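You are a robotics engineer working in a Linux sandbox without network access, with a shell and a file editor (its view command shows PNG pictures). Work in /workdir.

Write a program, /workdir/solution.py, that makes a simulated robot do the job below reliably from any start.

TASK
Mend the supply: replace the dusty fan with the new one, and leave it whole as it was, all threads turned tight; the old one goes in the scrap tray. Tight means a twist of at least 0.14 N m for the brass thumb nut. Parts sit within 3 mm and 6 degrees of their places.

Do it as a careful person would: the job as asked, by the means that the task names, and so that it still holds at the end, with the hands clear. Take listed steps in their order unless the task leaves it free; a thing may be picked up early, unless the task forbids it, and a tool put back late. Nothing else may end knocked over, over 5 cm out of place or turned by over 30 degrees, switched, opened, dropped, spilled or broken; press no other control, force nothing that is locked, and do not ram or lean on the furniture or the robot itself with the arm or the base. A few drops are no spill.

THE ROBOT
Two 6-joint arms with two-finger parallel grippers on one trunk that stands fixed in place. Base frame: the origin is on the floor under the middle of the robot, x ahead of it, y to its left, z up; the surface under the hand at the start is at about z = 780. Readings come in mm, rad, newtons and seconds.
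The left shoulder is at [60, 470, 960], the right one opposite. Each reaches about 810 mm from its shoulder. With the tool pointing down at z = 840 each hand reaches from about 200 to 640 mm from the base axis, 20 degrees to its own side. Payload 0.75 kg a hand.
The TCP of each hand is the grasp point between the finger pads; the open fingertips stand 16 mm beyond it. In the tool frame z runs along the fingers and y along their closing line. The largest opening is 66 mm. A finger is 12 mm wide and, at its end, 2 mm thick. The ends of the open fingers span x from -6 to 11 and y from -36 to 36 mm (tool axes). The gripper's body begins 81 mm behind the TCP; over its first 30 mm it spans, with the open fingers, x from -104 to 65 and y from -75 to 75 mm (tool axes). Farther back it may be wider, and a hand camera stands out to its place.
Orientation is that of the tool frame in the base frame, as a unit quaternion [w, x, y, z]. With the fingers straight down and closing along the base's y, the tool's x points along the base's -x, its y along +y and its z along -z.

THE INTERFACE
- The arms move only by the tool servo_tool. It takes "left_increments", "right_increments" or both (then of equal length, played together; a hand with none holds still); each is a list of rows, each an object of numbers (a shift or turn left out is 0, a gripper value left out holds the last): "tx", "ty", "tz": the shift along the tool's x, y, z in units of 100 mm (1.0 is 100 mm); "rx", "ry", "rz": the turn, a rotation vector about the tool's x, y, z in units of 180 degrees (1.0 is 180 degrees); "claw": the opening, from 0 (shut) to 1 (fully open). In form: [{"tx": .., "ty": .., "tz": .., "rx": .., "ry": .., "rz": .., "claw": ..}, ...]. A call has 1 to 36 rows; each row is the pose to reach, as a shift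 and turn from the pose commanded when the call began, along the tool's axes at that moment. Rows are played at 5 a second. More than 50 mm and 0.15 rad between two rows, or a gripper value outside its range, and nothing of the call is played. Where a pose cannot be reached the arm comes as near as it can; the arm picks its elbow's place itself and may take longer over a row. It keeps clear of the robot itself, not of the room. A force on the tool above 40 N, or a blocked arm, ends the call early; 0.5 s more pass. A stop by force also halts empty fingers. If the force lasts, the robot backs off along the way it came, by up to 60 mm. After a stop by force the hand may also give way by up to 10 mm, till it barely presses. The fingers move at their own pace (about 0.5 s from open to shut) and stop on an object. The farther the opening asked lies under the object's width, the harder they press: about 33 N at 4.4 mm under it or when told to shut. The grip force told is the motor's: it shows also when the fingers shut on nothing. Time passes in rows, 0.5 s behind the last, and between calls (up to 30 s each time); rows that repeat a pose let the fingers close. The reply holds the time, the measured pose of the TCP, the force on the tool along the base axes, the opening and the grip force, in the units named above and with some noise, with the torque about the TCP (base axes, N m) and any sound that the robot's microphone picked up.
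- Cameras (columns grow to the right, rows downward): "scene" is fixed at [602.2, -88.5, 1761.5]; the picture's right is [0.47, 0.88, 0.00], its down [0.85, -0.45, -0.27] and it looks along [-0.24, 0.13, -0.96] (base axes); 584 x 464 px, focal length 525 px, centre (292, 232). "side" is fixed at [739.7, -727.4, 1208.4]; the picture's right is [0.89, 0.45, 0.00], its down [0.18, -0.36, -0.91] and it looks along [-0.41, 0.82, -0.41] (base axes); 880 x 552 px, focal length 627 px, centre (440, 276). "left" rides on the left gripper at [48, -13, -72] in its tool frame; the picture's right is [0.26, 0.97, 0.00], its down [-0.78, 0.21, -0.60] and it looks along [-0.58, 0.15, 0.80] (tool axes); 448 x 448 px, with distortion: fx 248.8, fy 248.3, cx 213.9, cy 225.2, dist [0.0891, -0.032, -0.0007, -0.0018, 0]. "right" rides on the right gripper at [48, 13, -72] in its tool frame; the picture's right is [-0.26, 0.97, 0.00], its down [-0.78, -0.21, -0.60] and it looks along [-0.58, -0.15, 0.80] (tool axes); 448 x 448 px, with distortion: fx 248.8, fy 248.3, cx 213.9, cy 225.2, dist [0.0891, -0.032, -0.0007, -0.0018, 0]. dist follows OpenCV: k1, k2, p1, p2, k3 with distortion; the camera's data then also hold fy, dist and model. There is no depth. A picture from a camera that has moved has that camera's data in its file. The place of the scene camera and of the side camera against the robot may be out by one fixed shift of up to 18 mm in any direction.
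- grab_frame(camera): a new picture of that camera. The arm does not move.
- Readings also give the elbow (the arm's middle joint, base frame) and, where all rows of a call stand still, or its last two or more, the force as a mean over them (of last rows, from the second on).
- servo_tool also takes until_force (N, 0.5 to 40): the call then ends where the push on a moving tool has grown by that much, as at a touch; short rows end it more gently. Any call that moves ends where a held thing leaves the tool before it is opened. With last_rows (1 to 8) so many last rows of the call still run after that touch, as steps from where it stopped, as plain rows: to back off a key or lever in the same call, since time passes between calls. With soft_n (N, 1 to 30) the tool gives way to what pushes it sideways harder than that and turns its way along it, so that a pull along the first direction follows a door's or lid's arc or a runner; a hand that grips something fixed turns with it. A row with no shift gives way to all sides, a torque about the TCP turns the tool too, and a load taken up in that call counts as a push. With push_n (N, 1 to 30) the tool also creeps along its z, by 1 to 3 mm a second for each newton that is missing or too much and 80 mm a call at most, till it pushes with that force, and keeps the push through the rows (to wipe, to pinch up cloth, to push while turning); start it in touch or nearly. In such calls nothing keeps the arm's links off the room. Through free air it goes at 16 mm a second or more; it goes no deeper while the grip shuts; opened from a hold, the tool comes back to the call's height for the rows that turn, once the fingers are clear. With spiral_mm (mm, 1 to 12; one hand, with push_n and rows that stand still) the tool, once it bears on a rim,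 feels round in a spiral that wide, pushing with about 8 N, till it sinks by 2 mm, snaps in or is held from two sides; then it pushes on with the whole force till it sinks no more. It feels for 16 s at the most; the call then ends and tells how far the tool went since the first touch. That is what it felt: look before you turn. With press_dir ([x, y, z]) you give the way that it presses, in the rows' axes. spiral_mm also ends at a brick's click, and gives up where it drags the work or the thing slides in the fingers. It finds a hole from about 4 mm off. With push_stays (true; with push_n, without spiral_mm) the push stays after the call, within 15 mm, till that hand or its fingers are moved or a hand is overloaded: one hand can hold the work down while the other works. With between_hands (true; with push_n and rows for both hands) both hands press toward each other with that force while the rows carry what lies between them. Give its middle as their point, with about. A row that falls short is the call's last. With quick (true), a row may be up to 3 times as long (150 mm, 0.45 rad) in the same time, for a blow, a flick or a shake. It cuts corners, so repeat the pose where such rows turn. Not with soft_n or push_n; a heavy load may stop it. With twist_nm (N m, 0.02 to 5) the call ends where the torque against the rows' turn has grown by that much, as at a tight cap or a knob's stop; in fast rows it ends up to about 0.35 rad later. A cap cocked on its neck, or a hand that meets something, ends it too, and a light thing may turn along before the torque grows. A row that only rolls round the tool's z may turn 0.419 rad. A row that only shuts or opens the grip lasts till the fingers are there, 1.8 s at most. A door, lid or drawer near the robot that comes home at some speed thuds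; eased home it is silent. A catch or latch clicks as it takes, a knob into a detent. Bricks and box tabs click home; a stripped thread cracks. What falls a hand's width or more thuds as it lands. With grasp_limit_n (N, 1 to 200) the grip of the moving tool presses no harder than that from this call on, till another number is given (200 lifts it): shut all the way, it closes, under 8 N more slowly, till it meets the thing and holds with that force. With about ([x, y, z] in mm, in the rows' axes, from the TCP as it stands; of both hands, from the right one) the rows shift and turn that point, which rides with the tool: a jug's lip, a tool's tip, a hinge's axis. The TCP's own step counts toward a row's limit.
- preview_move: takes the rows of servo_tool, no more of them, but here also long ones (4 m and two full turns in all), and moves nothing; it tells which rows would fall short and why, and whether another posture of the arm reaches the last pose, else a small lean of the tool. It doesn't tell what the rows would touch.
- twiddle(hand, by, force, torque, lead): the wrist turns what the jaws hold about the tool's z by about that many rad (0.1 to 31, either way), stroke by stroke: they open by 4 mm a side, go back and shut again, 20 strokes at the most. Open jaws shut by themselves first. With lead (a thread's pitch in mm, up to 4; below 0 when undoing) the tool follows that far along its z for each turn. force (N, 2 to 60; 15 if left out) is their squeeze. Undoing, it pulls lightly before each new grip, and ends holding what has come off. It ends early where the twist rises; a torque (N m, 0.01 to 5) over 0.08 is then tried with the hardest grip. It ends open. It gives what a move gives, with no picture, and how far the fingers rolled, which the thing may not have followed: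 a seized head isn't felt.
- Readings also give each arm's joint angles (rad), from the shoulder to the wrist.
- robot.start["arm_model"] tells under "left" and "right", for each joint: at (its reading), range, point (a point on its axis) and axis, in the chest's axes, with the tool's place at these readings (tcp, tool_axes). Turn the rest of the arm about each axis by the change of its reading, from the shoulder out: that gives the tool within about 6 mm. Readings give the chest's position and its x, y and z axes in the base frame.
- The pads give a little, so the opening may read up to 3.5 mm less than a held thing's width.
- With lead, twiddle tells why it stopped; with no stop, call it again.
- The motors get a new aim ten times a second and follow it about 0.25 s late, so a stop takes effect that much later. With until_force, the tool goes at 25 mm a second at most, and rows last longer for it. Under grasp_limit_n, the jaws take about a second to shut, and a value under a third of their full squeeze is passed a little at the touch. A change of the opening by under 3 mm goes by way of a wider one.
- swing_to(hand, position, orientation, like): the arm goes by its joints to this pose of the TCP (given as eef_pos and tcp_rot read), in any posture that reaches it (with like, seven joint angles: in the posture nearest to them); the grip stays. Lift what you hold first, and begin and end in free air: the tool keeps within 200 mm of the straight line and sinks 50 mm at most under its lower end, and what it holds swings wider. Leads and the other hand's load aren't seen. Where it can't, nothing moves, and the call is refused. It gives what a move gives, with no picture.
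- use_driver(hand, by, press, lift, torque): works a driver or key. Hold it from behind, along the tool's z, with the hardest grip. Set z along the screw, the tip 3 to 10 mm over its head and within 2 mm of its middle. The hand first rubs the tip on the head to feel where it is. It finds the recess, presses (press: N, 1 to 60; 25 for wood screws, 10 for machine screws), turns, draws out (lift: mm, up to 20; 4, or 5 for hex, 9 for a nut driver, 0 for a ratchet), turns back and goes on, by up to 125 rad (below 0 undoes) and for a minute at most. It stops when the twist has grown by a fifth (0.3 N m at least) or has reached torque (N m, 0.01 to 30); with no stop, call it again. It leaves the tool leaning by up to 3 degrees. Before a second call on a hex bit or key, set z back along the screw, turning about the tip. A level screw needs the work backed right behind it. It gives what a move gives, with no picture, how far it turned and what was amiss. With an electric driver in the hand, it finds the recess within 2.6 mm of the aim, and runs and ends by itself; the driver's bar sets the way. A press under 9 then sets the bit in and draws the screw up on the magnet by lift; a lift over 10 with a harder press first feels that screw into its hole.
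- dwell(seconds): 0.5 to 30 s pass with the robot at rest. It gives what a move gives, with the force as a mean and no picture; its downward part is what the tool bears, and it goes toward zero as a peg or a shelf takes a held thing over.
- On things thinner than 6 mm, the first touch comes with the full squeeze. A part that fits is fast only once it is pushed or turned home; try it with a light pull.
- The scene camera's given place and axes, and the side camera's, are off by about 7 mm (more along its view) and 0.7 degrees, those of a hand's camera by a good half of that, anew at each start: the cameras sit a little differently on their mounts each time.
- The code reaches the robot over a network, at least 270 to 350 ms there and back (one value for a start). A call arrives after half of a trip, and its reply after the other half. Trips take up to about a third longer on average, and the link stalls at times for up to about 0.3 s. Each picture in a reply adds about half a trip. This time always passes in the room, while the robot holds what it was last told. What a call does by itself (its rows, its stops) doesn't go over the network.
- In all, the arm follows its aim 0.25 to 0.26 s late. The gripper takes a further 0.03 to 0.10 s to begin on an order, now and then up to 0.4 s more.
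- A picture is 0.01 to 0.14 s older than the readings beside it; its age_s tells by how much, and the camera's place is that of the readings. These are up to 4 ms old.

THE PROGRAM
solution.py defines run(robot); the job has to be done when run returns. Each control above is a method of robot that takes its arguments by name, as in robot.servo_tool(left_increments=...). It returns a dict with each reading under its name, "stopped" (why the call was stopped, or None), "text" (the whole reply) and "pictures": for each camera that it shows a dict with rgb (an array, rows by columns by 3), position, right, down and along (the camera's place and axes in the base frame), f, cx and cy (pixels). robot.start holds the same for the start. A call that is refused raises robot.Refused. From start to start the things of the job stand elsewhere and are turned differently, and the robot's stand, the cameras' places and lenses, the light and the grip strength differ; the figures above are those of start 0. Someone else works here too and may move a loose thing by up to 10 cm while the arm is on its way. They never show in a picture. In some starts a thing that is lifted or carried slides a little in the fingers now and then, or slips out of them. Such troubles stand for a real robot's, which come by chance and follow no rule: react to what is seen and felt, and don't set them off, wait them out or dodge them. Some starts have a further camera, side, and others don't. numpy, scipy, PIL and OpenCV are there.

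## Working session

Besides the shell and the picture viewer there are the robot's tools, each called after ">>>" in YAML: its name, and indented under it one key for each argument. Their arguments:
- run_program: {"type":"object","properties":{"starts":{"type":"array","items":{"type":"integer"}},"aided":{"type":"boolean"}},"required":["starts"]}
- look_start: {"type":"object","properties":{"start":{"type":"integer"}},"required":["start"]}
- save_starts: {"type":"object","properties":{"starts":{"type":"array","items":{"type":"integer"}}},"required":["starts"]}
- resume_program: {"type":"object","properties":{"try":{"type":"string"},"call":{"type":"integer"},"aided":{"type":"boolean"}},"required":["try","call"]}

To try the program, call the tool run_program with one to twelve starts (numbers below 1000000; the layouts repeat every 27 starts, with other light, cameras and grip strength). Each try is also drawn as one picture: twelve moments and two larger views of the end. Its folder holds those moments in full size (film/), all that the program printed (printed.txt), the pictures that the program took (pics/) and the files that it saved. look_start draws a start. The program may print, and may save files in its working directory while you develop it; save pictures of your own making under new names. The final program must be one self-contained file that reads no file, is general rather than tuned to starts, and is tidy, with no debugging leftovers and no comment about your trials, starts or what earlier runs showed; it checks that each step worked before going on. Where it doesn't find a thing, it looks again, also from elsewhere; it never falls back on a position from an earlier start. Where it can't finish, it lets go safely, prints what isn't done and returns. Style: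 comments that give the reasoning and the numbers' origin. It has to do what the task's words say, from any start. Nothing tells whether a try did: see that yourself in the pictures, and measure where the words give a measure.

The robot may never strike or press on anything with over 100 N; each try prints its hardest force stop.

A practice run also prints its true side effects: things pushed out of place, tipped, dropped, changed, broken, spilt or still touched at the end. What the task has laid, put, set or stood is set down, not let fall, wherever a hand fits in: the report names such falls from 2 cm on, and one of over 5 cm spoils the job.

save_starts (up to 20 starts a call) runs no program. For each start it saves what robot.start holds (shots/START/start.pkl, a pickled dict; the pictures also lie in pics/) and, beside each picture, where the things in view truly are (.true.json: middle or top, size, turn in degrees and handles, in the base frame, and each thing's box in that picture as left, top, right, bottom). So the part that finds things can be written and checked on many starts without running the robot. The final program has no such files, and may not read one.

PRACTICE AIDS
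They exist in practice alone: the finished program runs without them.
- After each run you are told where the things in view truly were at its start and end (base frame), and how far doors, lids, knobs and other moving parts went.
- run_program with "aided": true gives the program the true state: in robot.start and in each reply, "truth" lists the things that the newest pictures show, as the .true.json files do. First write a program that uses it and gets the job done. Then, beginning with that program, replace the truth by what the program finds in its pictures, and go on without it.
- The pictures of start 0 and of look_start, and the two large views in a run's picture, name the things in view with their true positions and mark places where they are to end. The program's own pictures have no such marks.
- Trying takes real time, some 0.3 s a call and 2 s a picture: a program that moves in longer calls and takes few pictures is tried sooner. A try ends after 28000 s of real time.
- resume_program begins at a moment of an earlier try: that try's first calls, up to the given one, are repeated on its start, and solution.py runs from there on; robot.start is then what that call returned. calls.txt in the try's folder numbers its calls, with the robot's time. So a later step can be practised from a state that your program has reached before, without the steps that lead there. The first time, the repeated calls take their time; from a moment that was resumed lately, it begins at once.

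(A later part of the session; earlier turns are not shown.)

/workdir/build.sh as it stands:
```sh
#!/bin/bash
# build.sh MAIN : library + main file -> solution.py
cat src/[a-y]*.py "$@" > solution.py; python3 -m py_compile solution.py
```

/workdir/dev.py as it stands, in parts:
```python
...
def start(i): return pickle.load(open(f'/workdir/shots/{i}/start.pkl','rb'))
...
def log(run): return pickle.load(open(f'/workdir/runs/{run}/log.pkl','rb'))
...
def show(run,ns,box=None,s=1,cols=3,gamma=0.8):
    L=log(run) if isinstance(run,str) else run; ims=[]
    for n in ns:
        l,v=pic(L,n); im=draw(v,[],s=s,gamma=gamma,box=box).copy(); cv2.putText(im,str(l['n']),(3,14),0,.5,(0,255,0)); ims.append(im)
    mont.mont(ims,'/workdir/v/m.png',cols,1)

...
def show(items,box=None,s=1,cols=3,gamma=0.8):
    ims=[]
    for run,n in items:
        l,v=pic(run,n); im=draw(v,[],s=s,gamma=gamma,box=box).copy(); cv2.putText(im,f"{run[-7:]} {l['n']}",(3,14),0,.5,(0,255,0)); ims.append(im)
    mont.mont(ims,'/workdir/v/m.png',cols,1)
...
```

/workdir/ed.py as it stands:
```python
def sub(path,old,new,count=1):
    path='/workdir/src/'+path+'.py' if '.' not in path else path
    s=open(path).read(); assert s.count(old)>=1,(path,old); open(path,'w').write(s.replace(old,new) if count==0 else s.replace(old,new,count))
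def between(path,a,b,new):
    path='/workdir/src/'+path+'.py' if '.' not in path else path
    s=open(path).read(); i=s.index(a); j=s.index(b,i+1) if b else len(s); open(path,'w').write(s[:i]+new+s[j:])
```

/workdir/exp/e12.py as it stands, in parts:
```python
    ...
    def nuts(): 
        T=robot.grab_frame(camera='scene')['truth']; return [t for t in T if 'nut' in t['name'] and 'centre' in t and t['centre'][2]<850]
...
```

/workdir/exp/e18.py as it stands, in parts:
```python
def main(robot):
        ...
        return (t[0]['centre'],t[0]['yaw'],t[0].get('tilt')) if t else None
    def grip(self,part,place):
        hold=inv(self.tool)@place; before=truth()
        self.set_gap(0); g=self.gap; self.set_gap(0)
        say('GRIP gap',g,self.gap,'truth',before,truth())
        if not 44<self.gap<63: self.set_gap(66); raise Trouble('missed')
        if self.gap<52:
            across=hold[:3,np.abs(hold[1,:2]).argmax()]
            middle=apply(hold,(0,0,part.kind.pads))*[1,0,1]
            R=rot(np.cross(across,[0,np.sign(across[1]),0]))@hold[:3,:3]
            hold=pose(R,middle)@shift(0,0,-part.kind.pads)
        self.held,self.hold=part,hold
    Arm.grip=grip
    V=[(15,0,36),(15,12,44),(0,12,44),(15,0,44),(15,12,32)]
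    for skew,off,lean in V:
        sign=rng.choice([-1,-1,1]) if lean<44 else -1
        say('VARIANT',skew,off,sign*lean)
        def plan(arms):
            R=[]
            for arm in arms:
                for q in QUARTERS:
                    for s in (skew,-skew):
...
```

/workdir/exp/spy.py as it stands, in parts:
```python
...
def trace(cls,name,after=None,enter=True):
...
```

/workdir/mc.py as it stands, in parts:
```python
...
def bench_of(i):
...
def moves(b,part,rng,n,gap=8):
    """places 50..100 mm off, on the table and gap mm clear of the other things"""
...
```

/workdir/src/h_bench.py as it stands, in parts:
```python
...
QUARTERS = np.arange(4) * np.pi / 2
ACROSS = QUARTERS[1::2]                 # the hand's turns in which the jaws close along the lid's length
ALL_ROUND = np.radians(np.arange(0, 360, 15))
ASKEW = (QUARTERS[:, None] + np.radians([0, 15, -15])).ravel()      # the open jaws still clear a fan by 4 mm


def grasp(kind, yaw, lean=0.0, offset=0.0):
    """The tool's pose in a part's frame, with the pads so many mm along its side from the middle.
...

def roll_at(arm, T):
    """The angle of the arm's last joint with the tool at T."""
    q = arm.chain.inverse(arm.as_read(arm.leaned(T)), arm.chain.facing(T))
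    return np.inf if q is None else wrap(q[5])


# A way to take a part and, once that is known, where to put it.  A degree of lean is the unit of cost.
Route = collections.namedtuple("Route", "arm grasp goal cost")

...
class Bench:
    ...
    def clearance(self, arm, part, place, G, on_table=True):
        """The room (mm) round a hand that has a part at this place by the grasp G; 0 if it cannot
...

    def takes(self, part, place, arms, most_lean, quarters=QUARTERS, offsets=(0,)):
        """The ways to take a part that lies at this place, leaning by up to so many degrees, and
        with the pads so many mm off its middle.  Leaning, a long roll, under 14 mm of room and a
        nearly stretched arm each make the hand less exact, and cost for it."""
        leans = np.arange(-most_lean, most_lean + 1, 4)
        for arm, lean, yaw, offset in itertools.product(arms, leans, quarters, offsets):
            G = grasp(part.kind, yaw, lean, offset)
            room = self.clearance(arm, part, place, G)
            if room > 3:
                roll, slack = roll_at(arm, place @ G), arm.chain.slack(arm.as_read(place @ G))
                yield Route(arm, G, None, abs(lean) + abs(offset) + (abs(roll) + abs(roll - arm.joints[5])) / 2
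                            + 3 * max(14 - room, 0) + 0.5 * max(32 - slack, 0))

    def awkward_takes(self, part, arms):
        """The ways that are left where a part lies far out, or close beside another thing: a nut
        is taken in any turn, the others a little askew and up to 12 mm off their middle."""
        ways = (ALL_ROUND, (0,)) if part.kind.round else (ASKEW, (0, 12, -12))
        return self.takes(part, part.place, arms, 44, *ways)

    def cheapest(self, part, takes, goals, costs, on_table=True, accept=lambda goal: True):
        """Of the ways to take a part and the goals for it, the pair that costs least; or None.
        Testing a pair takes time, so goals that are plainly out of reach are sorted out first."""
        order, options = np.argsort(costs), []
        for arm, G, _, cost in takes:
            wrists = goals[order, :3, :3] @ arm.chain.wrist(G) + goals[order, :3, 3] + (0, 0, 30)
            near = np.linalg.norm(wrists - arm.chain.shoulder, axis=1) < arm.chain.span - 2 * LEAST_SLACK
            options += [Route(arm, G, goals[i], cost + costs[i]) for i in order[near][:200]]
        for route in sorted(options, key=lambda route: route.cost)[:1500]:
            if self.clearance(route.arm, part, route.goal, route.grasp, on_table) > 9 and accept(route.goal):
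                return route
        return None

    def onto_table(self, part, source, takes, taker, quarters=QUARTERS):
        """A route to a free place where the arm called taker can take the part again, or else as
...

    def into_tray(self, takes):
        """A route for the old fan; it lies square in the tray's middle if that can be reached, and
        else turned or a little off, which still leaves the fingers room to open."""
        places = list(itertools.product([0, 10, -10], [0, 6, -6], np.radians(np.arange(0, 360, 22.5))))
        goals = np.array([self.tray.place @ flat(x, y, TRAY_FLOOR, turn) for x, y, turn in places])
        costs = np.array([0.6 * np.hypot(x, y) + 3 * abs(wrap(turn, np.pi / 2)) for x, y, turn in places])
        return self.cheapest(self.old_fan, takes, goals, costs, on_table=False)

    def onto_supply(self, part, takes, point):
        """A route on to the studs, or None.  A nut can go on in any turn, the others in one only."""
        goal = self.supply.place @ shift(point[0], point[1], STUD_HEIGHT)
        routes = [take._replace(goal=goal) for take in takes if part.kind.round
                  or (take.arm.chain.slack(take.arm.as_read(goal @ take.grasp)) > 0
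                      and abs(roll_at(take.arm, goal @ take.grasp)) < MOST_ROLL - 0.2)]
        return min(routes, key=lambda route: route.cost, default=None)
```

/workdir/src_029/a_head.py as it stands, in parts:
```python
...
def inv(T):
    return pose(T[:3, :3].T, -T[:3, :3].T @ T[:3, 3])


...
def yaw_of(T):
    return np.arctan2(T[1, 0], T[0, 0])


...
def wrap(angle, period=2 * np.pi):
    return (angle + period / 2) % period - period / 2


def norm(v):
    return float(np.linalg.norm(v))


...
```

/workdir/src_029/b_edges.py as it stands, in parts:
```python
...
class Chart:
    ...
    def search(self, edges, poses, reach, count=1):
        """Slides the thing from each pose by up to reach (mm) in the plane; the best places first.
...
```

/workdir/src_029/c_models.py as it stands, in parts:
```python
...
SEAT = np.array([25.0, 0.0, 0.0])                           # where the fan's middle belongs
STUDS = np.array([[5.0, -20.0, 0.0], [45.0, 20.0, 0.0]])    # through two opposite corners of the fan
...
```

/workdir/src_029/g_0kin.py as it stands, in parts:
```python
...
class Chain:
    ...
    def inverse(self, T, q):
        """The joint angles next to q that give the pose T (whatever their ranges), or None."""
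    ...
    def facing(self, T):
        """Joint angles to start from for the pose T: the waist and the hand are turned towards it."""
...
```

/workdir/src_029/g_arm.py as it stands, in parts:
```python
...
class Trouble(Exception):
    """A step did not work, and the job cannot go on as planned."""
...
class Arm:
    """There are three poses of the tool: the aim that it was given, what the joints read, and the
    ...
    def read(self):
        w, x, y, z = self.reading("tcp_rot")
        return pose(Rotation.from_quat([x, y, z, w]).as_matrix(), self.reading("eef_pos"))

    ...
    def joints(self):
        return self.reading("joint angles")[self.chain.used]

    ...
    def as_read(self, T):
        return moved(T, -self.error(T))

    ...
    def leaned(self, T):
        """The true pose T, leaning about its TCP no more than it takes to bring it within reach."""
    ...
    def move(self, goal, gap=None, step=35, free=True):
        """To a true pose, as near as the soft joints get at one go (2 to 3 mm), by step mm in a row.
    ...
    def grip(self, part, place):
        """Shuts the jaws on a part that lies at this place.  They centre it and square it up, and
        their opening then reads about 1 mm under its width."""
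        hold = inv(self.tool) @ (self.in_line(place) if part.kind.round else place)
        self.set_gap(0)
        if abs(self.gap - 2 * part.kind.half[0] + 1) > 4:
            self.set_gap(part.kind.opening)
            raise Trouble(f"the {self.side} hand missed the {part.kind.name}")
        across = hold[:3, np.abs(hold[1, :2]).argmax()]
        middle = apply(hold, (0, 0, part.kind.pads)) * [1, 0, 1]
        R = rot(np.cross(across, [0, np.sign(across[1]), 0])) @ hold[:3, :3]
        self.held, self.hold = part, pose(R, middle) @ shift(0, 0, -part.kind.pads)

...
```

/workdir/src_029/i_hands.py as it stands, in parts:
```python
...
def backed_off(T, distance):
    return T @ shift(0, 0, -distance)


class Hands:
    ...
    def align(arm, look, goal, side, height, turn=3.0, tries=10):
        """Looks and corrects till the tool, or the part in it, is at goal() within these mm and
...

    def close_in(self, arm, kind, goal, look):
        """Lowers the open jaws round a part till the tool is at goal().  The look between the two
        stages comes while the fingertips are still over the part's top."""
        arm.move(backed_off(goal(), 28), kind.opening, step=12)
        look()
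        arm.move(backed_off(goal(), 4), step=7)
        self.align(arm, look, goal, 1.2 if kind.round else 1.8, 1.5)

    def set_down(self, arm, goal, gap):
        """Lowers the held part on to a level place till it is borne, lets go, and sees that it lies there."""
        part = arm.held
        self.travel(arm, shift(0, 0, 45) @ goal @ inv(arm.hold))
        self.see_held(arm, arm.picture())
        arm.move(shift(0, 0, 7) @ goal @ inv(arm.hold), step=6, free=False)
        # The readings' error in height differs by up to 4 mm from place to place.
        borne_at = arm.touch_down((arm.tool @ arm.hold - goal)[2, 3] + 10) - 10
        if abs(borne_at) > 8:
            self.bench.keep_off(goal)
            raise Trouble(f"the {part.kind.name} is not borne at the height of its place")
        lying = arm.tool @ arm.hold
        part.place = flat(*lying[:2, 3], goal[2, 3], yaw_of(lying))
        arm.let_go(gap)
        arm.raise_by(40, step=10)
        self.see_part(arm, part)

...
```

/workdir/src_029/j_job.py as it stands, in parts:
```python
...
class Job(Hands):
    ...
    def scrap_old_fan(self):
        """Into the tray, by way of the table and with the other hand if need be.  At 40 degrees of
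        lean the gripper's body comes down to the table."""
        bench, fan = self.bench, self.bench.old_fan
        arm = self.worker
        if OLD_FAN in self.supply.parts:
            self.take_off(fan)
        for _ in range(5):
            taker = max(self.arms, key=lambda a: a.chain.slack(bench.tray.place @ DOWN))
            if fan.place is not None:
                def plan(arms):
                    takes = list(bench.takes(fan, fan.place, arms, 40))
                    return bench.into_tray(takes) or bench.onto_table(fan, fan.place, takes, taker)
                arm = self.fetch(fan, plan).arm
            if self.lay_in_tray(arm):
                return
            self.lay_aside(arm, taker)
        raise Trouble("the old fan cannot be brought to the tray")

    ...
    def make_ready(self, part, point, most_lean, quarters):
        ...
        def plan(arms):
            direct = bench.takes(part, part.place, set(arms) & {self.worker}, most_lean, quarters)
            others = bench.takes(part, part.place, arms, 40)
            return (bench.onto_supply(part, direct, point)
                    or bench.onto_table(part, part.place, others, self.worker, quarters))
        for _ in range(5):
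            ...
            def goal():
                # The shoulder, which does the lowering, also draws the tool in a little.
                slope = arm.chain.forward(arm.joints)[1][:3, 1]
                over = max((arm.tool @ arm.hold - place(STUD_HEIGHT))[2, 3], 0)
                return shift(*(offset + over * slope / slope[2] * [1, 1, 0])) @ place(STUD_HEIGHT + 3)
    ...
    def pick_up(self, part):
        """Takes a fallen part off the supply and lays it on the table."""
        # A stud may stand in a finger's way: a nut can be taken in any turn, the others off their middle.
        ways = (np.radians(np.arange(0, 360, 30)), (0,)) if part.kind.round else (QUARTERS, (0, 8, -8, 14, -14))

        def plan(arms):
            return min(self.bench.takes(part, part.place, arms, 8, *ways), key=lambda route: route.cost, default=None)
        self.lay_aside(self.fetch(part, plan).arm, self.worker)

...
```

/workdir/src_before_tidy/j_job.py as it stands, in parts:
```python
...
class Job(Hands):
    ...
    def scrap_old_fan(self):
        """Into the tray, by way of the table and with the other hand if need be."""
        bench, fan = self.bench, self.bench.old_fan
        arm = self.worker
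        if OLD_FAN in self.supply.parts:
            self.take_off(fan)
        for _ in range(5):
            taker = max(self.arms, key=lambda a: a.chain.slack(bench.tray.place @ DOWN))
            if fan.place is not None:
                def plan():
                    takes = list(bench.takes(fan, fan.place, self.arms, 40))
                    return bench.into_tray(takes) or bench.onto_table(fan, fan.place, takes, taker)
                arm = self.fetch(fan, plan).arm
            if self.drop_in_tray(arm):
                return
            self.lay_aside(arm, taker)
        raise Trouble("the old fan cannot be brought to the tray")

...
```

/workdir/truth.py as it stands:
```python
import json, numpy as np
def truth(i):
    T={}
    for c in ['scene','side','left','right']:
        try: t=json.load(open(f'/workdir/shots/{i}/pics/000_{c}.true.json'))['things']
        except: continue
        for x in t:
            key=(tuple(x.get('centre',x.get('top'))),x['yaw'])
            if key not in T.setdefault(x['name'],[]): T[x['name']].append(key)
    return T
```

```bash
cd /workdir && sed -n 1,50p runs/032_start3/trace.txt | cut -c1-220; grep -n "!!" -B8 runs/032_start20/trace.txt | head -24 | cut -c1-200
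```

```text
   0    0.0  survey 
   6    4.4    visit_supply  L 66.0
   7   12.8      move l [499.  66. 922.] miss [-1.  -1.5  0.9 -4.9 -5.5 -0.3] slack 12 lead [-34  -4]
   8   12.8      lid 0.96 tcp [ 7.3 15.1 91.4] tilt 5.7 at [491.  80.] -128 err [-1.5  2.6  2.3]
   8   12.8  VARIANT 15 0 -36
   8   12.8  fetch  new fan 
   8   12.8    find  L new fan [610.8 192.  891.7]
   9   17.5      move l [611. 192. 920.] miss [ 1.6  1.8 -2.  -0.1  0.1  0.3] slack 88 lead [-36  -5]
  10   19.3      move l [611. 192. 892.] miss [-0.2  0.9 -4.2  0.3  0.3 -0.1] slack 94 lead [-39  -9]
  11   19.3      part new fan 0.95 at [669.2 156.  780. ] 60 tcp [  2.9  69.2 101.9] err [-7.1  3.5  1.3] [('w fan', [662.0, 143.0, 790.0], -126.0, 0)]
  12   22.3    move l [611. 193. 920.] miss [-1.1  0.8 -1.5  0.3  0.3 -0.1] slack 87 lead [-40 -10]
  13   25.0    move l [627. 167. 920.] miss [-0.5  1.4  0.4 -0.   0.1  0.2] slack 66 lead [-39  -9]
  14   27.5    move l [627. 167. 851.] miss [ 0.9  1.1  0.9 -0.1 -0.   0.4] slack 77 lead [-38  -7]
  15   27.5    part new fan 0.95 at [662.8 149.4 780. ] 59 tcp [-1.7 39.3 74.9] err [-4.3  4.3  2.3] [('w fan', [662.0, 143.0, 790.0], -126.0, 0)]
  16   30.9    move l [628. 168. 920.] miss [-1.   0.9 -0.4 -0.3  0.2 -0.2] slack 67 lead [-38  -8]
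  17   33.5    move l [633. 181. 920.] miss [-1.   0.7 -0.3  0.1  0.2  0. ] slack 66 lead [-38  -8]
  18   35.9    move l [633. 181. 851.] miss [-0.9  0.6  0.2 -0.   0.  -0. ] slack 77 lead [-38  -7]
  19   35.9    part new fan 0.95 at [668.4 154.2 780. ] 60 tcp [ 5.2 45.1 69. ] err [-6.7  3.6  1.4] [('w fan', [662.0, 143.0, 790.0], -126.0, 0)]
  19   35.9    close_in  L   
  20   38.8      move l [653. 169. 821.] miss [ 1.9  0.9  1.1 -0.  -0.3  0.1] slack 53 lead [-37  -6]
  21   38.8      part new fan 0.96 at [667.4 151.4 780. ] 60 tcp [10.1 20.2 42.3] err [-6.8  3.7  1.4] [('w fan', [662.0, 143.0, 790.0], -126.0, 0)]
  22   41.8      move l [662. 157. 802.] miss [ 6.5  1.8 14.9 -1.  -1.2  1. ] slack 40 lead [-28   5]
  23   41.8      part new fan 0.96 at [680.  141.1 780. ] 62 tcp [10.1 18.2 36.3] err [-7.3  2.9  1.5] [('w fan', [675.0, 133.0, 790.0], -123.0, 1)]
  24   44.7      move l [676. 144. 799.] miss [ -4.4 -10.1  -0.9  -0.2   0.1  -0.8] slack 24 lead [-29   4]
  25   44.7      xx see_part the new fan is not to be seen
  25   44.7      xx align the new fan is not to be seen
  25   44.7      xx close_in the new fan is not to be seen
  25   44.7    xx fetch the new fan is not to be seen
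  26   44.7  RESULT TROUBLE the new fan is not to be seen ([678.0, 97.0, 805.0], 62.0, 90)
  26   44.7  clear_hands 
  27   50.3    move l [672. 134. 920.] miss [  2.    6.7 -13.8   1.    0.7   0.3] slack 12 lead [-40  -5]
  27   50.3  VARIANT 15 12 -44
  27   50.3  fetch  new fan 
  27   50.3    find  L new fan [606.1 205.1 884.6]
  28   52.1      move l [674. 141. 920.] miss [-0.4  1.1 -4.2 -0.  -0.5  0.3] slack 12 lead [-42  -7]
  29   54.6      move l [606. 205. 920.] miss [ 2.   1.6  0.6 -0.  -0.3  0.6] slack 121 lead [-42  -7]
  30   56.6      move l [606. 205. 885.] miss [ 1.6  0.6  0.6 -0.2 -0.1 -0.1] slack 127 lead [-42  -7]
  31   56.6      xx see_part the new fan is not to be seen
  32   60.1      move l [608. 206. 920.] miss [ 0.4  1.6  1.6  0.  -0.3 -0.1] slack 121 lead [-39  -5]
  33   64.4      move l [ 320.  446. 1010.] miss [-2.2 -1.   6.7 -0.3 -1.2 -0.1] slack 243 lead [-28   4]
  35   70.3      move l [680. 141. 945.] miss [  1.7   3.5  -1.5 -17.5 -33.3   0. ] slack 12 lead [-29   3]
  36   70.3      xx see_part the new fan is not to be seen
  38   76.4      move l [680. 211. 945.] miss [  1.2   0.2  -8.4 -11.4 -26.9   0.2] slack 14 lead [-36  -2]
  39   76.4      xx see_part the new fan is not to be seen
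  41   83.9      move l [610. 141. 945.] miss [  0.4   0.9  -6.8 -10.5 -17.6   0.1] slack 15 lead [-41  -8]
  42   83.9      xx see_part the new fan is not to be seen
  44   91.3      move l [680. 291. 945.] miss [ -1.3   1.5   4.   -5.8 -21.2  -0. ] slack 14 lead [-37  -4]
  45   91.3      xx see_part the new fan is not to be seen
  47   98.7      move l [530. 141. 945.] miss [ 1.7  0.2 -5.8 -0.8 -1.3  0.1] slack 12 lead [-42  -9]
  48   98.7      xx see_part the new fan is not to be seen
39-  40   68.2      move r [ 419. -137.  840.] miss [ 0.9  0.7  2.7  0.1 -0.4  0.4] slack 227 lead [-30  -1]
40-  41   68.2      part new fan 1.00 at [ 425.  -132.7  780. ] 28 tcp [-6.3 -0.9 61.4] err [ 0.8  1.5 -0.6] [('w fan', [423.0, -134.0, 790.0], -63.0, 0)]
41-  42   68.2  RESULT ok ([423.0, -134.0, 790.0], -63.0, 0)
42-  42   68.2  VARIANT 15 12 -44
43-  42   68.2  fetch  new fan 
44-  42   68.2    find  R new fan [ 351.8 -197.4  884.6]
45-  43   72.2      move r [ 420. -136.  920.] miss [-1.   0.   0.8  0.1  0.  -0.1] slack 211 lead [-29   1]
46-  44   74.6      move r [ 352. -197.  920.] miss [ 1.1 -0.4  3.4  0.4 -0.5  0.3] slack 324 lead [-25   4]
47:  45   76.0      !! servo_tool ["right hand out of reach, approached as far as the arm can: row 2 (row 2: the arm can't take that pose from this posture; short by 6.0 mm and 0.0 rad)"]
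--
90-  82  132.8      move r [ 410. -138.  843.] miss [-0.9  0.7  0.4 -0.   0.1  0.3] slack 256 lead [-30  -3]
91-  83  132.8      part new fan 0.99 at [ 425.1 -133.1  780. ] 28 tcp [-16.6   3.4  63.8] err [-2.3  1.6  0.4] [('w fan', [422.0, -137.0, 790.0], -63.0, 0)]
92-  84  132.8  RESULT ok ([422.0, -137.0, 790.0], -63.0, 0)
93-  84  132.8  VARIANT 15 0 -44
94-  84  132.8  fetch  new fan 
95-  84  132.8    find  R new fan [ 361.7 -191.4  884.6]
96-  85  136.8      move r [ 409. -138.  920.] miss [-0.5 -0.1  0.5  0.1 -0.1  0.3] slack 243 lead [-30  -3]
97-  86  138.8      move r [ 362. -191.  920.] miss [ 0.2 -0.2  3.3  0.2 -0.2  0.1] slack 315 lead [-25   1]
98:  87  140.3      !! servo_tool ["right hand out of reach, approached as far as the arm can: row 2 (row 2: the arm can't take that pose from this posture; short by 5.0 mm and 0.0 rad)"]
```

```bash
cd /workdir && cat > t97.py <<'E'
from dev import *
import re
L=log('032_start20'); s=start(20); a=Arm(None,'right',dict(s))
print(a.chain.range.T)
for l in L:
    if l['n'] in (44,45,86,87): print(l['n'],np.array(l['r']['right_joint angles'])[a.chain.used],l['r']['right_eef_pos'],l['r']['right_elbow'])
# misses of the two moves in close_in, in earlier runs
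A=[];B=[]
for f in sorted(glob.glob('runs/0[12]*/trace.txt')):
    if f[5:8] not in ('014','019','022','028'): continue
    T=open(f).read().split('\n')
    for i,t in enumerate(T):
        if 'close_in' in t and 'xx' not in t:
            M=[np.array(re.search(r'miss \[(.*?)\]',u).group(1).split(),float) for u in T[i+1:i+6] if ' move ' in u][:2]
            if len(M)==2: A.append(M[0]); B.append(M[1])
for M in (np.array(A),np.array(B)):
    print(len(M),'xy',np.percentile(np.hypot(M[:,0],M[:,1]),[50,90,99,100]),'z',np.percentile(M[:,2],[0,1,10,50,90,99,100]))
E
python t97.py
```

```text
[[-3.05 -1.82  0.03 -3.05 -1.83 -3.05]
 [ 3.05  1.22  3.11  3.05  2.2   3.05]]
44 [ 0.76 -0.08  2.37 -0.23  0.08  0.21] [352.9, -197.8, 922.6] [86.2, -445.8, 1263.9]
45 [ 0.76 -0.02  2.39 -0.45  0.02  0.42] [352.2, -196.2, 899.8] [99.9, -432.0, 1261.0]
86 [ 0.76 -0.06  2.34 -0.38  0.09  0.37] [361.9, -191.6, 925.6] [91.0, -441.1, 1263.1]
87 [ 0.76  0.01  2.35 -0.69  0.03  0.68] [361.4, -189.2, 903.6] [103.8, -427.9, 1260.0]
313 xy [1.17 2.2  4.37 6.24] z [-9.5  -5.98 -3.18 -0.4   1.7   5.18  9.7 ]
313 xy [0.98 2.   3.8  5.65] z [-5.4  -4.13 -2.1  -0.3   1.7   3.99  7.1 ]
```

```bash
cd /workdir && python - <<'E'
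from ed import *
sub('h_bench','''ASKEW = (QUARTERS[:, None] + np.radians([0, 15, -15])).ravel()      # the open jaws still clear a fan by 4 mm
''','''ASKEW = (QUARTERS[:, None] + np.radians([0, 7, -7, 14, -14])).ravel()   # the open jaws still clear a fan by 4.5 mm
''')
between('h_bench','    def awkward_takes','    def cheapest(self','')
between('h_bench','def roll_at','# A way to take','''def roll_at(arm, T):
    """The angle of the arm's last joint with the tool at T.  It is infinite where the hand is nearly
    in line with the forearm, as that then has to spin for any small move."""
    q = arm.chain.inverse(arm.as_read(arm.leaned(T)), arm.chain.facing(T))
    return np.inf if q is None or q[4] < 0.45 else wrap(q[5])


''')
between('h_bench','    def takes(self','    def cheapest(self','''    def takes(self, part, place, arms, most_lean, turns=QUARTERS, offsets=(0,)):
        """The ways to take a part that lies at this place, leaning by up to so many degrees, and
        with the pads so many mm off its middle.  Leaning, jaws that stand askew, a long roll, under
        14 mm of room and a nearly stretched arm each make the hand less exact, and cost for it."""
        leans = np.arange(-most_lean, most_lean + 1, 4)
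        for arm, lean, yaw, offset in itertools.product(arms, leans, turns, offsets):
            G = grasp(part.kind, yaw, lean, offset)
            room = self.clearance(arm, part, place, G)
            if room > 3:
                roll, slack = roll_at(arm, place @ G), arm.chain.slack(arm.as_read(place @ G))
                skew = 0 if part.kind.round else np.degrees(abs(wrap(yaw, np.pi / 2)))
                yield Route(arm, G, None, abs(lean) + skew + abs(offset) + (abs(roll) + abs(roll - arm.joints[5])) / 2
                            + 3 * max(14 - room, 0) + 0.5 * max(32 - slack, 0))

''')
sub('h_bench','''    def into_tray(self''','''    def towards(self, part, arms, taker, quarters=QUARTERS):
        """As onto_table, for a part that is lying there.  At 40 degrees of lean the gripper's body
        comes down to the table.  Where a part lies too far out for that, or close beside another
        thing, it is taken a little askew or off its middle; a nut, in any turn."""
        def route(*ways):
            return self.onto_table(part, part.place, self.takes(part, part.place, arms, *ways), taker, quarters)
        return route(40) or (route(40, ALL_ROUND) if part.kind.round else route(44, ASKEW, (0, 12, -12)))

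    def into_tray(self''')
between('i_hands','    def close_in','    def set_down','''    def close_in(self, arm, kind, goal, look):
        """Lowers the open jaws round a part till the tool is at goal().  They are lined up while the
        fingertips are still over the part's top.  A free move ends 7 mm short at the most; if this
        one is shorter, a finger stands on the part, and going on would tip it over."""
        for _ in range(3):
            arm.move(backed_off(goal(), 28), kind.opening, step=12)
            self.align(arm, look, lambda: backed_off(goal(), 28), 2.2, 3.5)
            arm.move(backed_off(goal(), 4), step=7)
            if (inv(goal()) @ arm.tool)[2, 3] > -4 - 9:
                return self.align(arm, look, goal, 1.2 if kind.round else 1.8, 1.5)
        raise Trouble(f"the {arm.side} hand does not get round the {kind.name}")

''')
sub('g_arm','''their opening then reads about 1 mm under its width."""''','''their opening then reads about 1 mm under its width; up to 4 over it if it stays askew."""''')
sub('g_arm','if abs(self.gap - 2 * part.kind.half[0] + 1) > 4:','if abs(self.gap - 2 * part.kind.half[0]) > 5:')
sub('j_job','''        """Into the tray, by way of the table and with the other hand if need be.  At 40 degrees of
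        lean the gripper's body comes down to the table."""''','''        """Into the tray, by way of the table and with the other hand if need be."""''')
sub('j_job','''                    takes = list(bench.takes(fan, fan.place, arms, 40))
                    return bench.into_tray(takes) or bench.onto_table(fan, fan.place, takes, taker)''','''                    return bench.into_tray(bench.takes(fan, fan.place, arms, 40)) or bench.towards(fan, arms, taker)''')
sub('j_job','''            others = bench.takes(part, part.place, arms, 40)
            return (bench.onto_supply(part, direct, point)
                    or bench.onto_table(part, part.place, others, self.worker, quarters))''','''            return bench.onto_supply(part, direct, point) or bench.towards(part, arms, self.worker, quarters)''')
sub('j_job','ways = (np.radians(np.arange(0, 360, 30)), (0,)) if','ways = (ALL_ROUND, (0,)) if')
E
cat > t98.py <<'E'
from mc import *
import sys,time
rng=np.random.default_rng(0); tot=collections.Counter()
def chain(b,arms,w,part,point,lean,quarters):
    out=[]
    for k in range(5):
        r=b.onto_supply(part,b.takes(part,part.place,[w],lean,quarters),point)
        if r: return True,out
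        r=b.towards(part,arms,w,quarters)
        if not r: return False,out
        G=r.grasp; out.append(f'{r.arm.side[0]}{np.degrees(np.arcsin(G[2,0])):.0f}/{np.degrees(wrap(np.arctan2(-G[0,1],G[1,1]),np.pi/2)):.0f}>{r.goal[:2,3].round().astype(int).tolist()}')
        part.place=r.goal
    return False,out
for i in range(int(sys.argv[1]),27,2):
    b,arms,w=bench_of(i); row=[]; t0=time.time()
    for name,part,args in (('fan',b.new_fan,(SEAT,8,ACROSS)),('guard',b.guard,(SEAT,8,ACROSS)),('nut',b.nuts[0],(STUDS[0],0,QUARTERS)),('nut',b.nuts[1],(STUDS[1],0,QUARTERS))):
        home=part.place; k=0; M=[home]+moves(b,part,rng,20 if name=='fan' else 8)
        for T in M:
            part.place=T; ok,out=chain(b,arms,w,part,*args)
            if not ok: k+=1; print('   ',name,T[:2,3].round(),round(np.degrees(yaw_of(T))),[round(norm(T[:2,3]-a.chain.shoulder[:2])) for a in arms],out)
        part.place=home; tot[name]+=len(M); tot[name+' bad']+=k; row.append(f'{name} {k}/{len(M)}')
    print(i,b.new_fan.place[:2,3].round(),*row,round(time.time()-t0),flush=True)
print(tot)
E
python t98.py 0 > /tmp/o0 & python t98.py 1 > /tmp/o1; wait; cat /tmp/o0 /tmp/o1
```

```text
0 [567. 233.] fan 0/21 guard 0/9 nut 0/9 nut 0/9 15
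    fan [667.  37.] 79 [746, 791] []
    fan [679.  60.] 79 [743, 815] []
2 [601.  99.] fan 2/21 guard 0/9 nut 0/9 nut 0/9 8
4 [614. 200.] fan 0/21 guard 0/9 nut 0/9 nut 0/9 20
6 [511. 208.] fan 0/21 guard 0/9 nut 0/9 nut 0/9 3
8 [541. 159.] fan 0/21 guard 0/9 nut 0/9 nut 0/9 20
10 [474. 136.] fan 0/21 guard 0/9 nut 0/9 nut 0/9 75
12 [353. -91.] fan 0/21 guard 0/9 nut 0/9 nut 0/9 10
14 [440. 197.] fan 0/21 guard 0/9 nut 0/9 nut 0/9 19
    fan [629.  -9.] -12 [743, 732] []
    fan [630. -23.] -12 [754, 725] []
    fan [645. -51.] -12 [784, 720] []
    fan [653. -13.] -12 [765, 749] []
16 [557. -38.] fan 4/21 guard 0/9 nut 0/9 nut 0/9 8
18 [516. -30.] fan 0/21 guard 0/9 nut 0/9 nut 0/9 11
20 [505. -61.] fan 0/21 guard 0/9 nut 0/9 nut 0/9 3
22 [566. 144.] fan 0/21 guard 0/9 nut 0/9 nut 0/9 21
24 [563.   1.] fan 0/21 guard 0/9 nut 0/9 nut 0/9 5
26 [463. 232.] fan 0/21 guard 0/9 nut 0/9 nut 0/9 2
Counter({'fan': 294, 'nut': 252, 'guard': 126, 'fan bad': 6, 'guard bad': 0, 'nut bad': 0})
1 [420. 131.] fan 0/21 guard 0/9 nut 0/9 nut 0/9 18
    fan [738. 126.] -126 [760, 903] []
    fan [709. 103.] -126 [745, 866] []
    fan [691.  70.] -126 [746, 831] []
    fan [696.  69.] -126 [751, 834] []
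    fan [728. 126.] -126 [752, 895] []
    fan [750. 167.] -126 [753, 939] []
3 [662. 143.] fan 6/21 guard 0/9 nut 0/9 nut 0/9 7
5 [452. 153.] fan 0/21 guard 0/9 nut 0/9 nut 0/9 12
7 [541.  27.] fan 0/21 guard 0/9 nut 0/9 nut 0/9 9
9 [536. -27.] fan 0/21 guard 0/9 nut 0/9 nut 0/9 5
11 [527.  62.] fan 0/21 guard 0/9 nut 0/9 nut 0/9 10
13 [520. 168.] fan 0/21 guard 0/9 nut 0/9 nut 0/9 11
15 [327. 103.] fan 0/21 guard 0/9 nut 0/9 nut 0/9 10
17 [498.  56.] fan 0/21 guard 0/9 nut 0/9 nut 0/9 9
19 [477. 167.] fan 0/21 guard 0/9 nut 0/9 nut 0/9 13
21 [502. 297.] fan 0/21 guard 0/9 nut 0/9 nut 0/9 2
23 [374. 299.] fan 0/21 guard 0/9 nut 0/9 nut 0/9 22
25 [622. 175.] fan 0/21 guard 0/9 nut 0/9 nut 0/9 9
Counter({'fan': 273, 'nut': 234, 'guard': 117, 'fan bad': 6, 'guard bad': 0, 'nut bad': 0})
```

```bash
cd /workdir && python - <<'E'
from ed import *
s=open('exp/e18.py').read()
i=s.index('    def grip('); j=s.index('    V=[')
s=s[:i]+s[j:]
s=s.replace('V=[(15,0,36),(15,12,44),(0,12,44),(15,0,44),(15,12,32)]','V=[(14,0,36),(14,12,44),(14,0,40),(14,0,44),(14,12,32),(7,12,44)]').replace('way>0.6','way>0.4')
open('exp/e18.py','w').write(s)
E
./build.sh exp/spy.py exp/e18.py
```

```text
(no output)
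```

>>> run_program:
  starts: [3,30,52,43]
  aided: true

```text
start 3: the program ran to its end; ended at 340 s after 208 calls; force stops 0; side effects: none; picture: runs/033_start3/film.png
truly, at the start (base frame, mm): power supply middle [493.0, 83.0, 822.0], turned -131.0 degrees; new fan middle [662.0, 143.0, 790.0], turned -126.0 degrees; fan guard middle [476.0, 64.0, 853.0], turned -131.0 degrees; brass thumb nut middle [475.0, 92.0, 864.0], turned -131.0 degrees; brass thumb nut middle [478.0, 36.0, 864.0], turned -131.0 degrees; dusty fan middle [476.0, 64.0, 840.0], turned -131.0 degrees; scrap top [549.0, -157.0, 784.0], turned -115.0 degrees; scrap tray middle [549.0, -157.0, 794.0], turned -115.0 degrees
truly, at the end (base frame, mm): power supply middle [493.0, 83.0, 822.0], turned -131.0 degrees; new fan middle [543.0, 223.0, 790.0], turned -167.0 degrees; fan guard middle [476.0, 64.0, 853.0], turned -131.0 degrees; brass thumb nut middle [475.0, 92.0, 864.0], turned -131.0 degrees; brass thumb nut middle [478.0, 36.0, 864.0], turned -131.0 degrees; dusty fan middle [476.0, 64.0, 840.0], turned -131.0 degrees; scrap top [549.0, -157.0, 784.0], turned -115.0 degrees; scrap tray middle [549.0, -157.0, 794.0], turned -115.0 degrees
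truly, parts that move: test key slides from 0 (shut) to 2 (open) mm: -0 at the start, -0 to -0 on the way, -0 at the end

start 30: the program ran to its end; ended at 194 s after 113 calls; force stops 0; side effects: ps fan is still touched; picture: runs/033_start30/film.png
truly, at the start (base frame, mm): power supply middle [493.0, 83.0, 822.0], turned -131.0 degrees; new fan middle [662.0, 143.0, 790.0], turned -126.0 degrees; fan guard middle [476.0, 64.0, 853.0], turned -131.0 degrees; brass thumb nut middle [475.0, 92.0, 864.0], turned -131.0 degrees; brass thumb nut middle [478.0, 36.0, 864.0], turned -131.0 degrees; dusty fan middle [476.0, 64.0, 840.0], turned -131.0 degrees; scrap top [549.0, -157.0, 784.0], turned -115.0 degrees; scrap tray middle [549.0, -157.0, 794.0], turned -115.0 degrees
truly, at the end (base frame, mm): power supply middle [493.0, 83.0, 822.0], turned -131.0 degrees; new fan middle [320.0, 448.0, 999.0], turned 2.0 degrees; fan guard middle [476.0, 64.0, 853.0], turned -131.0 degrees; brass thumb nut middle [475.0, 92.0, 864.0], turned -131.0 degrees; brass thumb nut middle [478.0, 36.0, 864.0], turned -131.0 degrees; dusty fan middle [476.0, 64.0, 840.0], turned -131.0 degrees; scrap top [549.0, -157.0, 784.0], turned -115.0 degrees; scrap tray middle [549.0, -157.0, 794.0], turned -115.0 degrees
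truly, parts that move: test key slides from 0 (shut) to 2 (open) mm: -0 at the start, -0 to -0 on the way, -0 at the end

start 52: the program ran to its end; ended at 341 s after 198 calls; force stops 0; side effects: none; picture: runs/033_start52/film.png
truly, at the start (base frame, mm): power supply middle [484.0, 90.0, 822.0], turned -149.0 degrees; new fan middle [622.0, 176.0, 790.0], turned -87.0 degrees; fan guard middle [463.0, 78.0, 853.0], turned -149.0 degrees; brass thumb nut middle [470.0, 105.0, 864.0], turned -149.0 degrees; brass thumb nut middle [456.0, 50.0, 864.0], turned -149.0 degrees; dusty fan middle [463.0, 78.0, 840.0], turned -149.0 degrees; scrap top [357.0, -90.0, 784.0], turned 76.0 degrees; scrap tray middle [357.0, -90.0, 794.0], turned 76.0 degrees
truly, at the end (base frame, mm): power supply middle [484.0, 90.0, 822.0], turned -149.0 degrees; new fan middle [536.0, 256.0, 790.0], turned -76.0 degrees; fan guard middle [463.0, 78.0, 853.0], turned -149.0 degrees; brass thumb nut middle [470.0, 105.0, 864.0], turned -149.0 degrees; brass thumb nut middle [456.0, 50.0, 864.0], turned -149.0 degrees; dusty fan middle [463.0, 78.0, 840.0], turned -149.0 degrees; scrap top [357.0, -90.0, 784.0], turned 76.0 degrees; scrap tray middle [357.0, -90.0, 794.0], turned 76.0 degrees
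truly, parts that move: node 4 power button slides from 0 (shut) to 1 (open) mm: -0 at the start, -0 to -0 on the way, -0 at the end

start 43: the program ran to its end; ended at 326 s after 163 calls; force stops 0; side effects: none; picture: runs/033_start43/film.png
truly, at the start (base frame, mm): power supply middle [441.0, 69.0, 822.0], turned -171.0 degrees; new fan middle [557.0, -38.0, 790.0], turned -12.0 degrees; fan guard middle [416.0, 64.0, 853.0], turned -171.0 degrees; brass thumb nut middle [432.0, 87.0, 864.0], turned -171.0 degrees; brass thumb nut middle [400.0, 41.0, 864.0], turned -171.0 degrees; dusty fan middle [416.0, 64.0, 840.0], turned -171.0 degrees; scrap top [494.0, -187.0, 784.0], turned 34.0 degrees; scrap tray middle [494.0, -187.0, 794.0], turned 34.0 degrees
truly, at the end (base frame, mm): power supply middle [441.0, 69.0, 822.0], turned -170.0 degrees; new fan middle [545.0, 206.0, 790.0], turned -70.0 degrees; fan guard middle [416.0, 64.0, 853.0], turned -170.0 degrees; brass thumb nut middle [432.0, 87.0, 864.0], turned -170.0 degrees; brass thumb nut middle [400.0, 41.0, 864.0], turned -170.0 degrees; dusty fan middle [416.0, 64.0, 840.0], turned -170.0 degrees; scrap top [494.0, -187.0, 784.0], turned 34.0 degrees; scrap tray middle [494.0, -187.0, 794.0], turned 34.0 degrees
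truly, parts that move: test key slides from 0 (shut) to 2 (open) mm: -0 at the start, -0 to -0 on the way, -0 at the end
```

```bash
cd /workdir && for d in $(ls -d runs/* | tail -4); do echo "== $d"; grep -E "VARIANT|gripped|RESULT|!!" $d/trace.txt | cut -c12-110 | paste -sd' ' | sed 's/  */ /g; s/VARIANT/\nV/g'; done
```

```text
== runs/033_start3
 
V 14 0 36 gripped 50.7 33.0 [-5.1 0. 18.7] RESULT ok ([555.0, 239.0, 790.0], -178.0, 0) 
V 14 12 -44 gripped 50.9 32.4 [ 2.3 0. 27.5] RESULT ok ([553.0, 232.0, 790.0], -170.0, 0) 
V 14 0 -40 gripped 50.9 33.1 [ 7.7 -0. 17.3] RESULT ok ([556.0, 232.0, 790.0], -162.0, 0) 
V 14 0 -44 gripped 50.4 33.5 [10.7 -0. 20.8] RESULT ok ([558.0, 231.0, 790.0], -153.0, 0) 
V 14 12 -32 gripped 52.1 32.2 [-3.2 0. 24.8] RESULT ok ([546.0, 227.0, 790.0], -168.0, 0) 
V 7 12 -44 gripped 50.5 33.5 [ 2.7 0. 29.7] RESULT ok ([543.0, 223.0, 790.0], -167.0, 0)
== runs/033_start30
 
V 14 0 36 gripped 48.8 33.0 [-6.6 0. 19.1] RESULT ok ([580.0, 283.0, 790.0], -140.0, 0) 
V 14 12 -44 gripped 50.4 32.7 [ 2.4 0. 26.9] RESULT ok ([580.0, 283.0, 790.0], -148.0, 0) 
V 14 0 40 gripped 49.8 33.2 [-6. -0. 18.] RESULT TROUBLE there is no free place for the new fan ([579.0, 282.0, 834.0], -158.0, 1) RESULT worse there is no free place for the new fan
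== runs/033_start43
 
V 14 0 36 RESULT TROUBLE no hand can get at the new fan ([557.0, -38.0, 790.0], -12.0, 0) 
V 14 12 -44 RESULT none 
V 14 0 -40 RESULT TROUBLE the new fan is not to be seen ([557.0, -38.0, 790.0], -12.0, 0) 
V 14 0 -44 gripped 50.8 32.2 [ 9.7 0. 20.6] RESULT ok ([546.0, 204.0, 790.0], -63.0, 0) 
V 14 12 32 gripped 49.8 32.4 [ 6.3 0. 24.7] RESULT ok ([545.0, 204.0, 790.0], -72.0, 0) 
V 7 12 -44 gripped 50.8 33.2 [ 2.7 -0. 28.8] RESULT ok ([545.0, 206.0, 790.0], -70.0, 0)
== runs/033_start52
 
V 14 0 -36 gripped 52.2 32.5 [ 7.6 -0. 18.1] RESULT ok ([564.0, 264.0, 790.0], -82.0, 0) 
V 14 12 -44 gripped 51.1 32.3 [ 2.7 -0. 28.6] RESULT ok ([564.0, 274.0, 790.0], -75.0, 0) 
V 14 0 40 gripped 50.5 33.0 [-5.6 0. 18.5] RESULT ok ([566.0, 273.0, 790.0], -68.0, 0) 
V 14 0 -44 gripped 50.6 33.1 [11.2 0. 20.4] RESULT ok ([536.0, 254.0, 790.0], -76.0, 0) 
V 14 12 -32 gripped 53.0 32.9 [-4.4 -0. 24.2] RESULT ok ([536.0, 254.0, 790.0], -75.0, 0) 
V 7 12 -44 gripped 50.3 33.2 [ 2.6 0. 28.2] RESULT ok ([536.0, 256.0, 790.0], -76.0, 0)
```

```bash
cd /workdir && awk '/VARIANT 14 0 -40/,/RESULT/' runs/033_start43/trace.txt | cut -c1-200 | head -30
```

```text
  37   75.3  VARIANT 14 0 -40
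  37   75.3  fetch  new fan 
  37   75.3    find  R new fan [ 559.8 -104.3  886.4]
  39   81.1      move r [ 560. -104.  920.] miss [ 1.3 -1.5  2.8 -0.1 -0.4 -0.2] slack 37 lead [-39  -6]
  40   83.1      move r [ 560. -104.  886.] miss [ 0.3  0.6  0.7  0.1 -0.1 -0.1] slack 43 lead [-39  -6]
  41   83.1      xx see_part the new fan is not to be seen
  42   86.6      move r [ 560. -104.  920.] miss [ 0.1 -0.3 -3.3 -0.4 -0.1 -0.1] slack 38 lead [-41  -8]
  43   91.3      move r [ 320. -446. 1010.] miss [-0.9  0.2  6.2  0.2 -1.4 -0.2] slack 245 lead [-30   1]
  45   97.2      move r [560. -35. 945.] miss [ -2.4   0.3  -6.1  17.1 -19.6   0.1] slack 15 lead [-33  -3]
  46   97.2      part new fan 1.00 at [555.4 -33.7 780. ] 78 tcp [ -0.9  -2.9 165.6] err [1.3 3.8 0.2] [('w fan', [557.0, -38.0, 790.0], -12.0, 0)]
  46   97.2    find  L new fan [484.1   1.8 886.4]
  47  103.2      move r [ 320. -446. 1010.] miss [ 0.1 -0.5  4.2  0.3 -1.1  0. ] slack 246 lead [-24   4]
  48  108.3      move l [484.   2. 920.] miss [-2.5  0.3 -7.6  0.7  0.8 -0.1] slack 77 lead [-30  -2]
  49  110.1      move l [484.   2. 886.] miss [ 0.5  0.4 -3.  -0.1 -0.  -0.1] slack 84 lead [-32  -5]
  50  110.1      part new fan 0.89 at [561.3 -33.9 780. ] 79 tcp [ 20.2  82.3 104.8] err [ 1.2 -0.5 -0.6] [('w fan', [557.0, -38.0, 790.0], -12.0, 0)]
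  50  110.1    find  R new fan [481.8 -37.4 886.4]
  51  112.7      move l [485.   2. 920.] miss [-1.1  1.  -4.5  0.2  0.3  0. ] slack 79 lead [-35  -7]
  52  117.7      move l [ 320.  446. 1010.] miss [-0.1  1.1  5.5  0.2 -1.5 -0.2] slack 244 lead [-24   2]
  53  122.5      move r [482. -37. 920.] miss [-0.9 -1.7 -7.1 -0.5  0.5 -0.2] slack 77 lead [-29  -2]
  54  124.4      move r [482. -37. 886.] miss [-0.4 -1.  -3.6 -0.3  0.3 -0.3] slack 81 lead [-31  -4]
  55  124.4      part new fan 0.93 at [554.4 -22.7 780. ] 80 tcp [-28.4  69.1  95.7] err [-5.8  3.9  1.7] [('w fan', [557.0, -38.0, 790.0], -12.0, 0)]
  56  127.3    move r [481. -38. 920.] miss [-1.4 -0.7 -5.9 -0.1  0.4 -0. ] slack 75 lead [-36  -8]
  57  132.1    move r [558. -70. 920.] miss [ 0.3 -1.2  3.2  0.3 -0.2  0. ] slack 25 lead [-33  -5]
  58  134.7    move r [558. -70. 848.] miss [-1.1 -2.2 -2.3 -0.4  0.3  0. ] slack 37 lead [-34  -6]
  59  134.7    xx see_part the new fan is not to be seen
  59  134.7    xx fetch the new fan is not to be seen
  60  134.7  RESULT TROUBLE the new fan is not to be seen ([557.0, -38.0, 790.0], -12.0, 0)
```

```bash
cd /workdir && python -c "
from dev import *
show([('033_start43',41),('033_start43',55),('033_start43',59)],cols=3,s=1)"
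```

```text
(no output)
```

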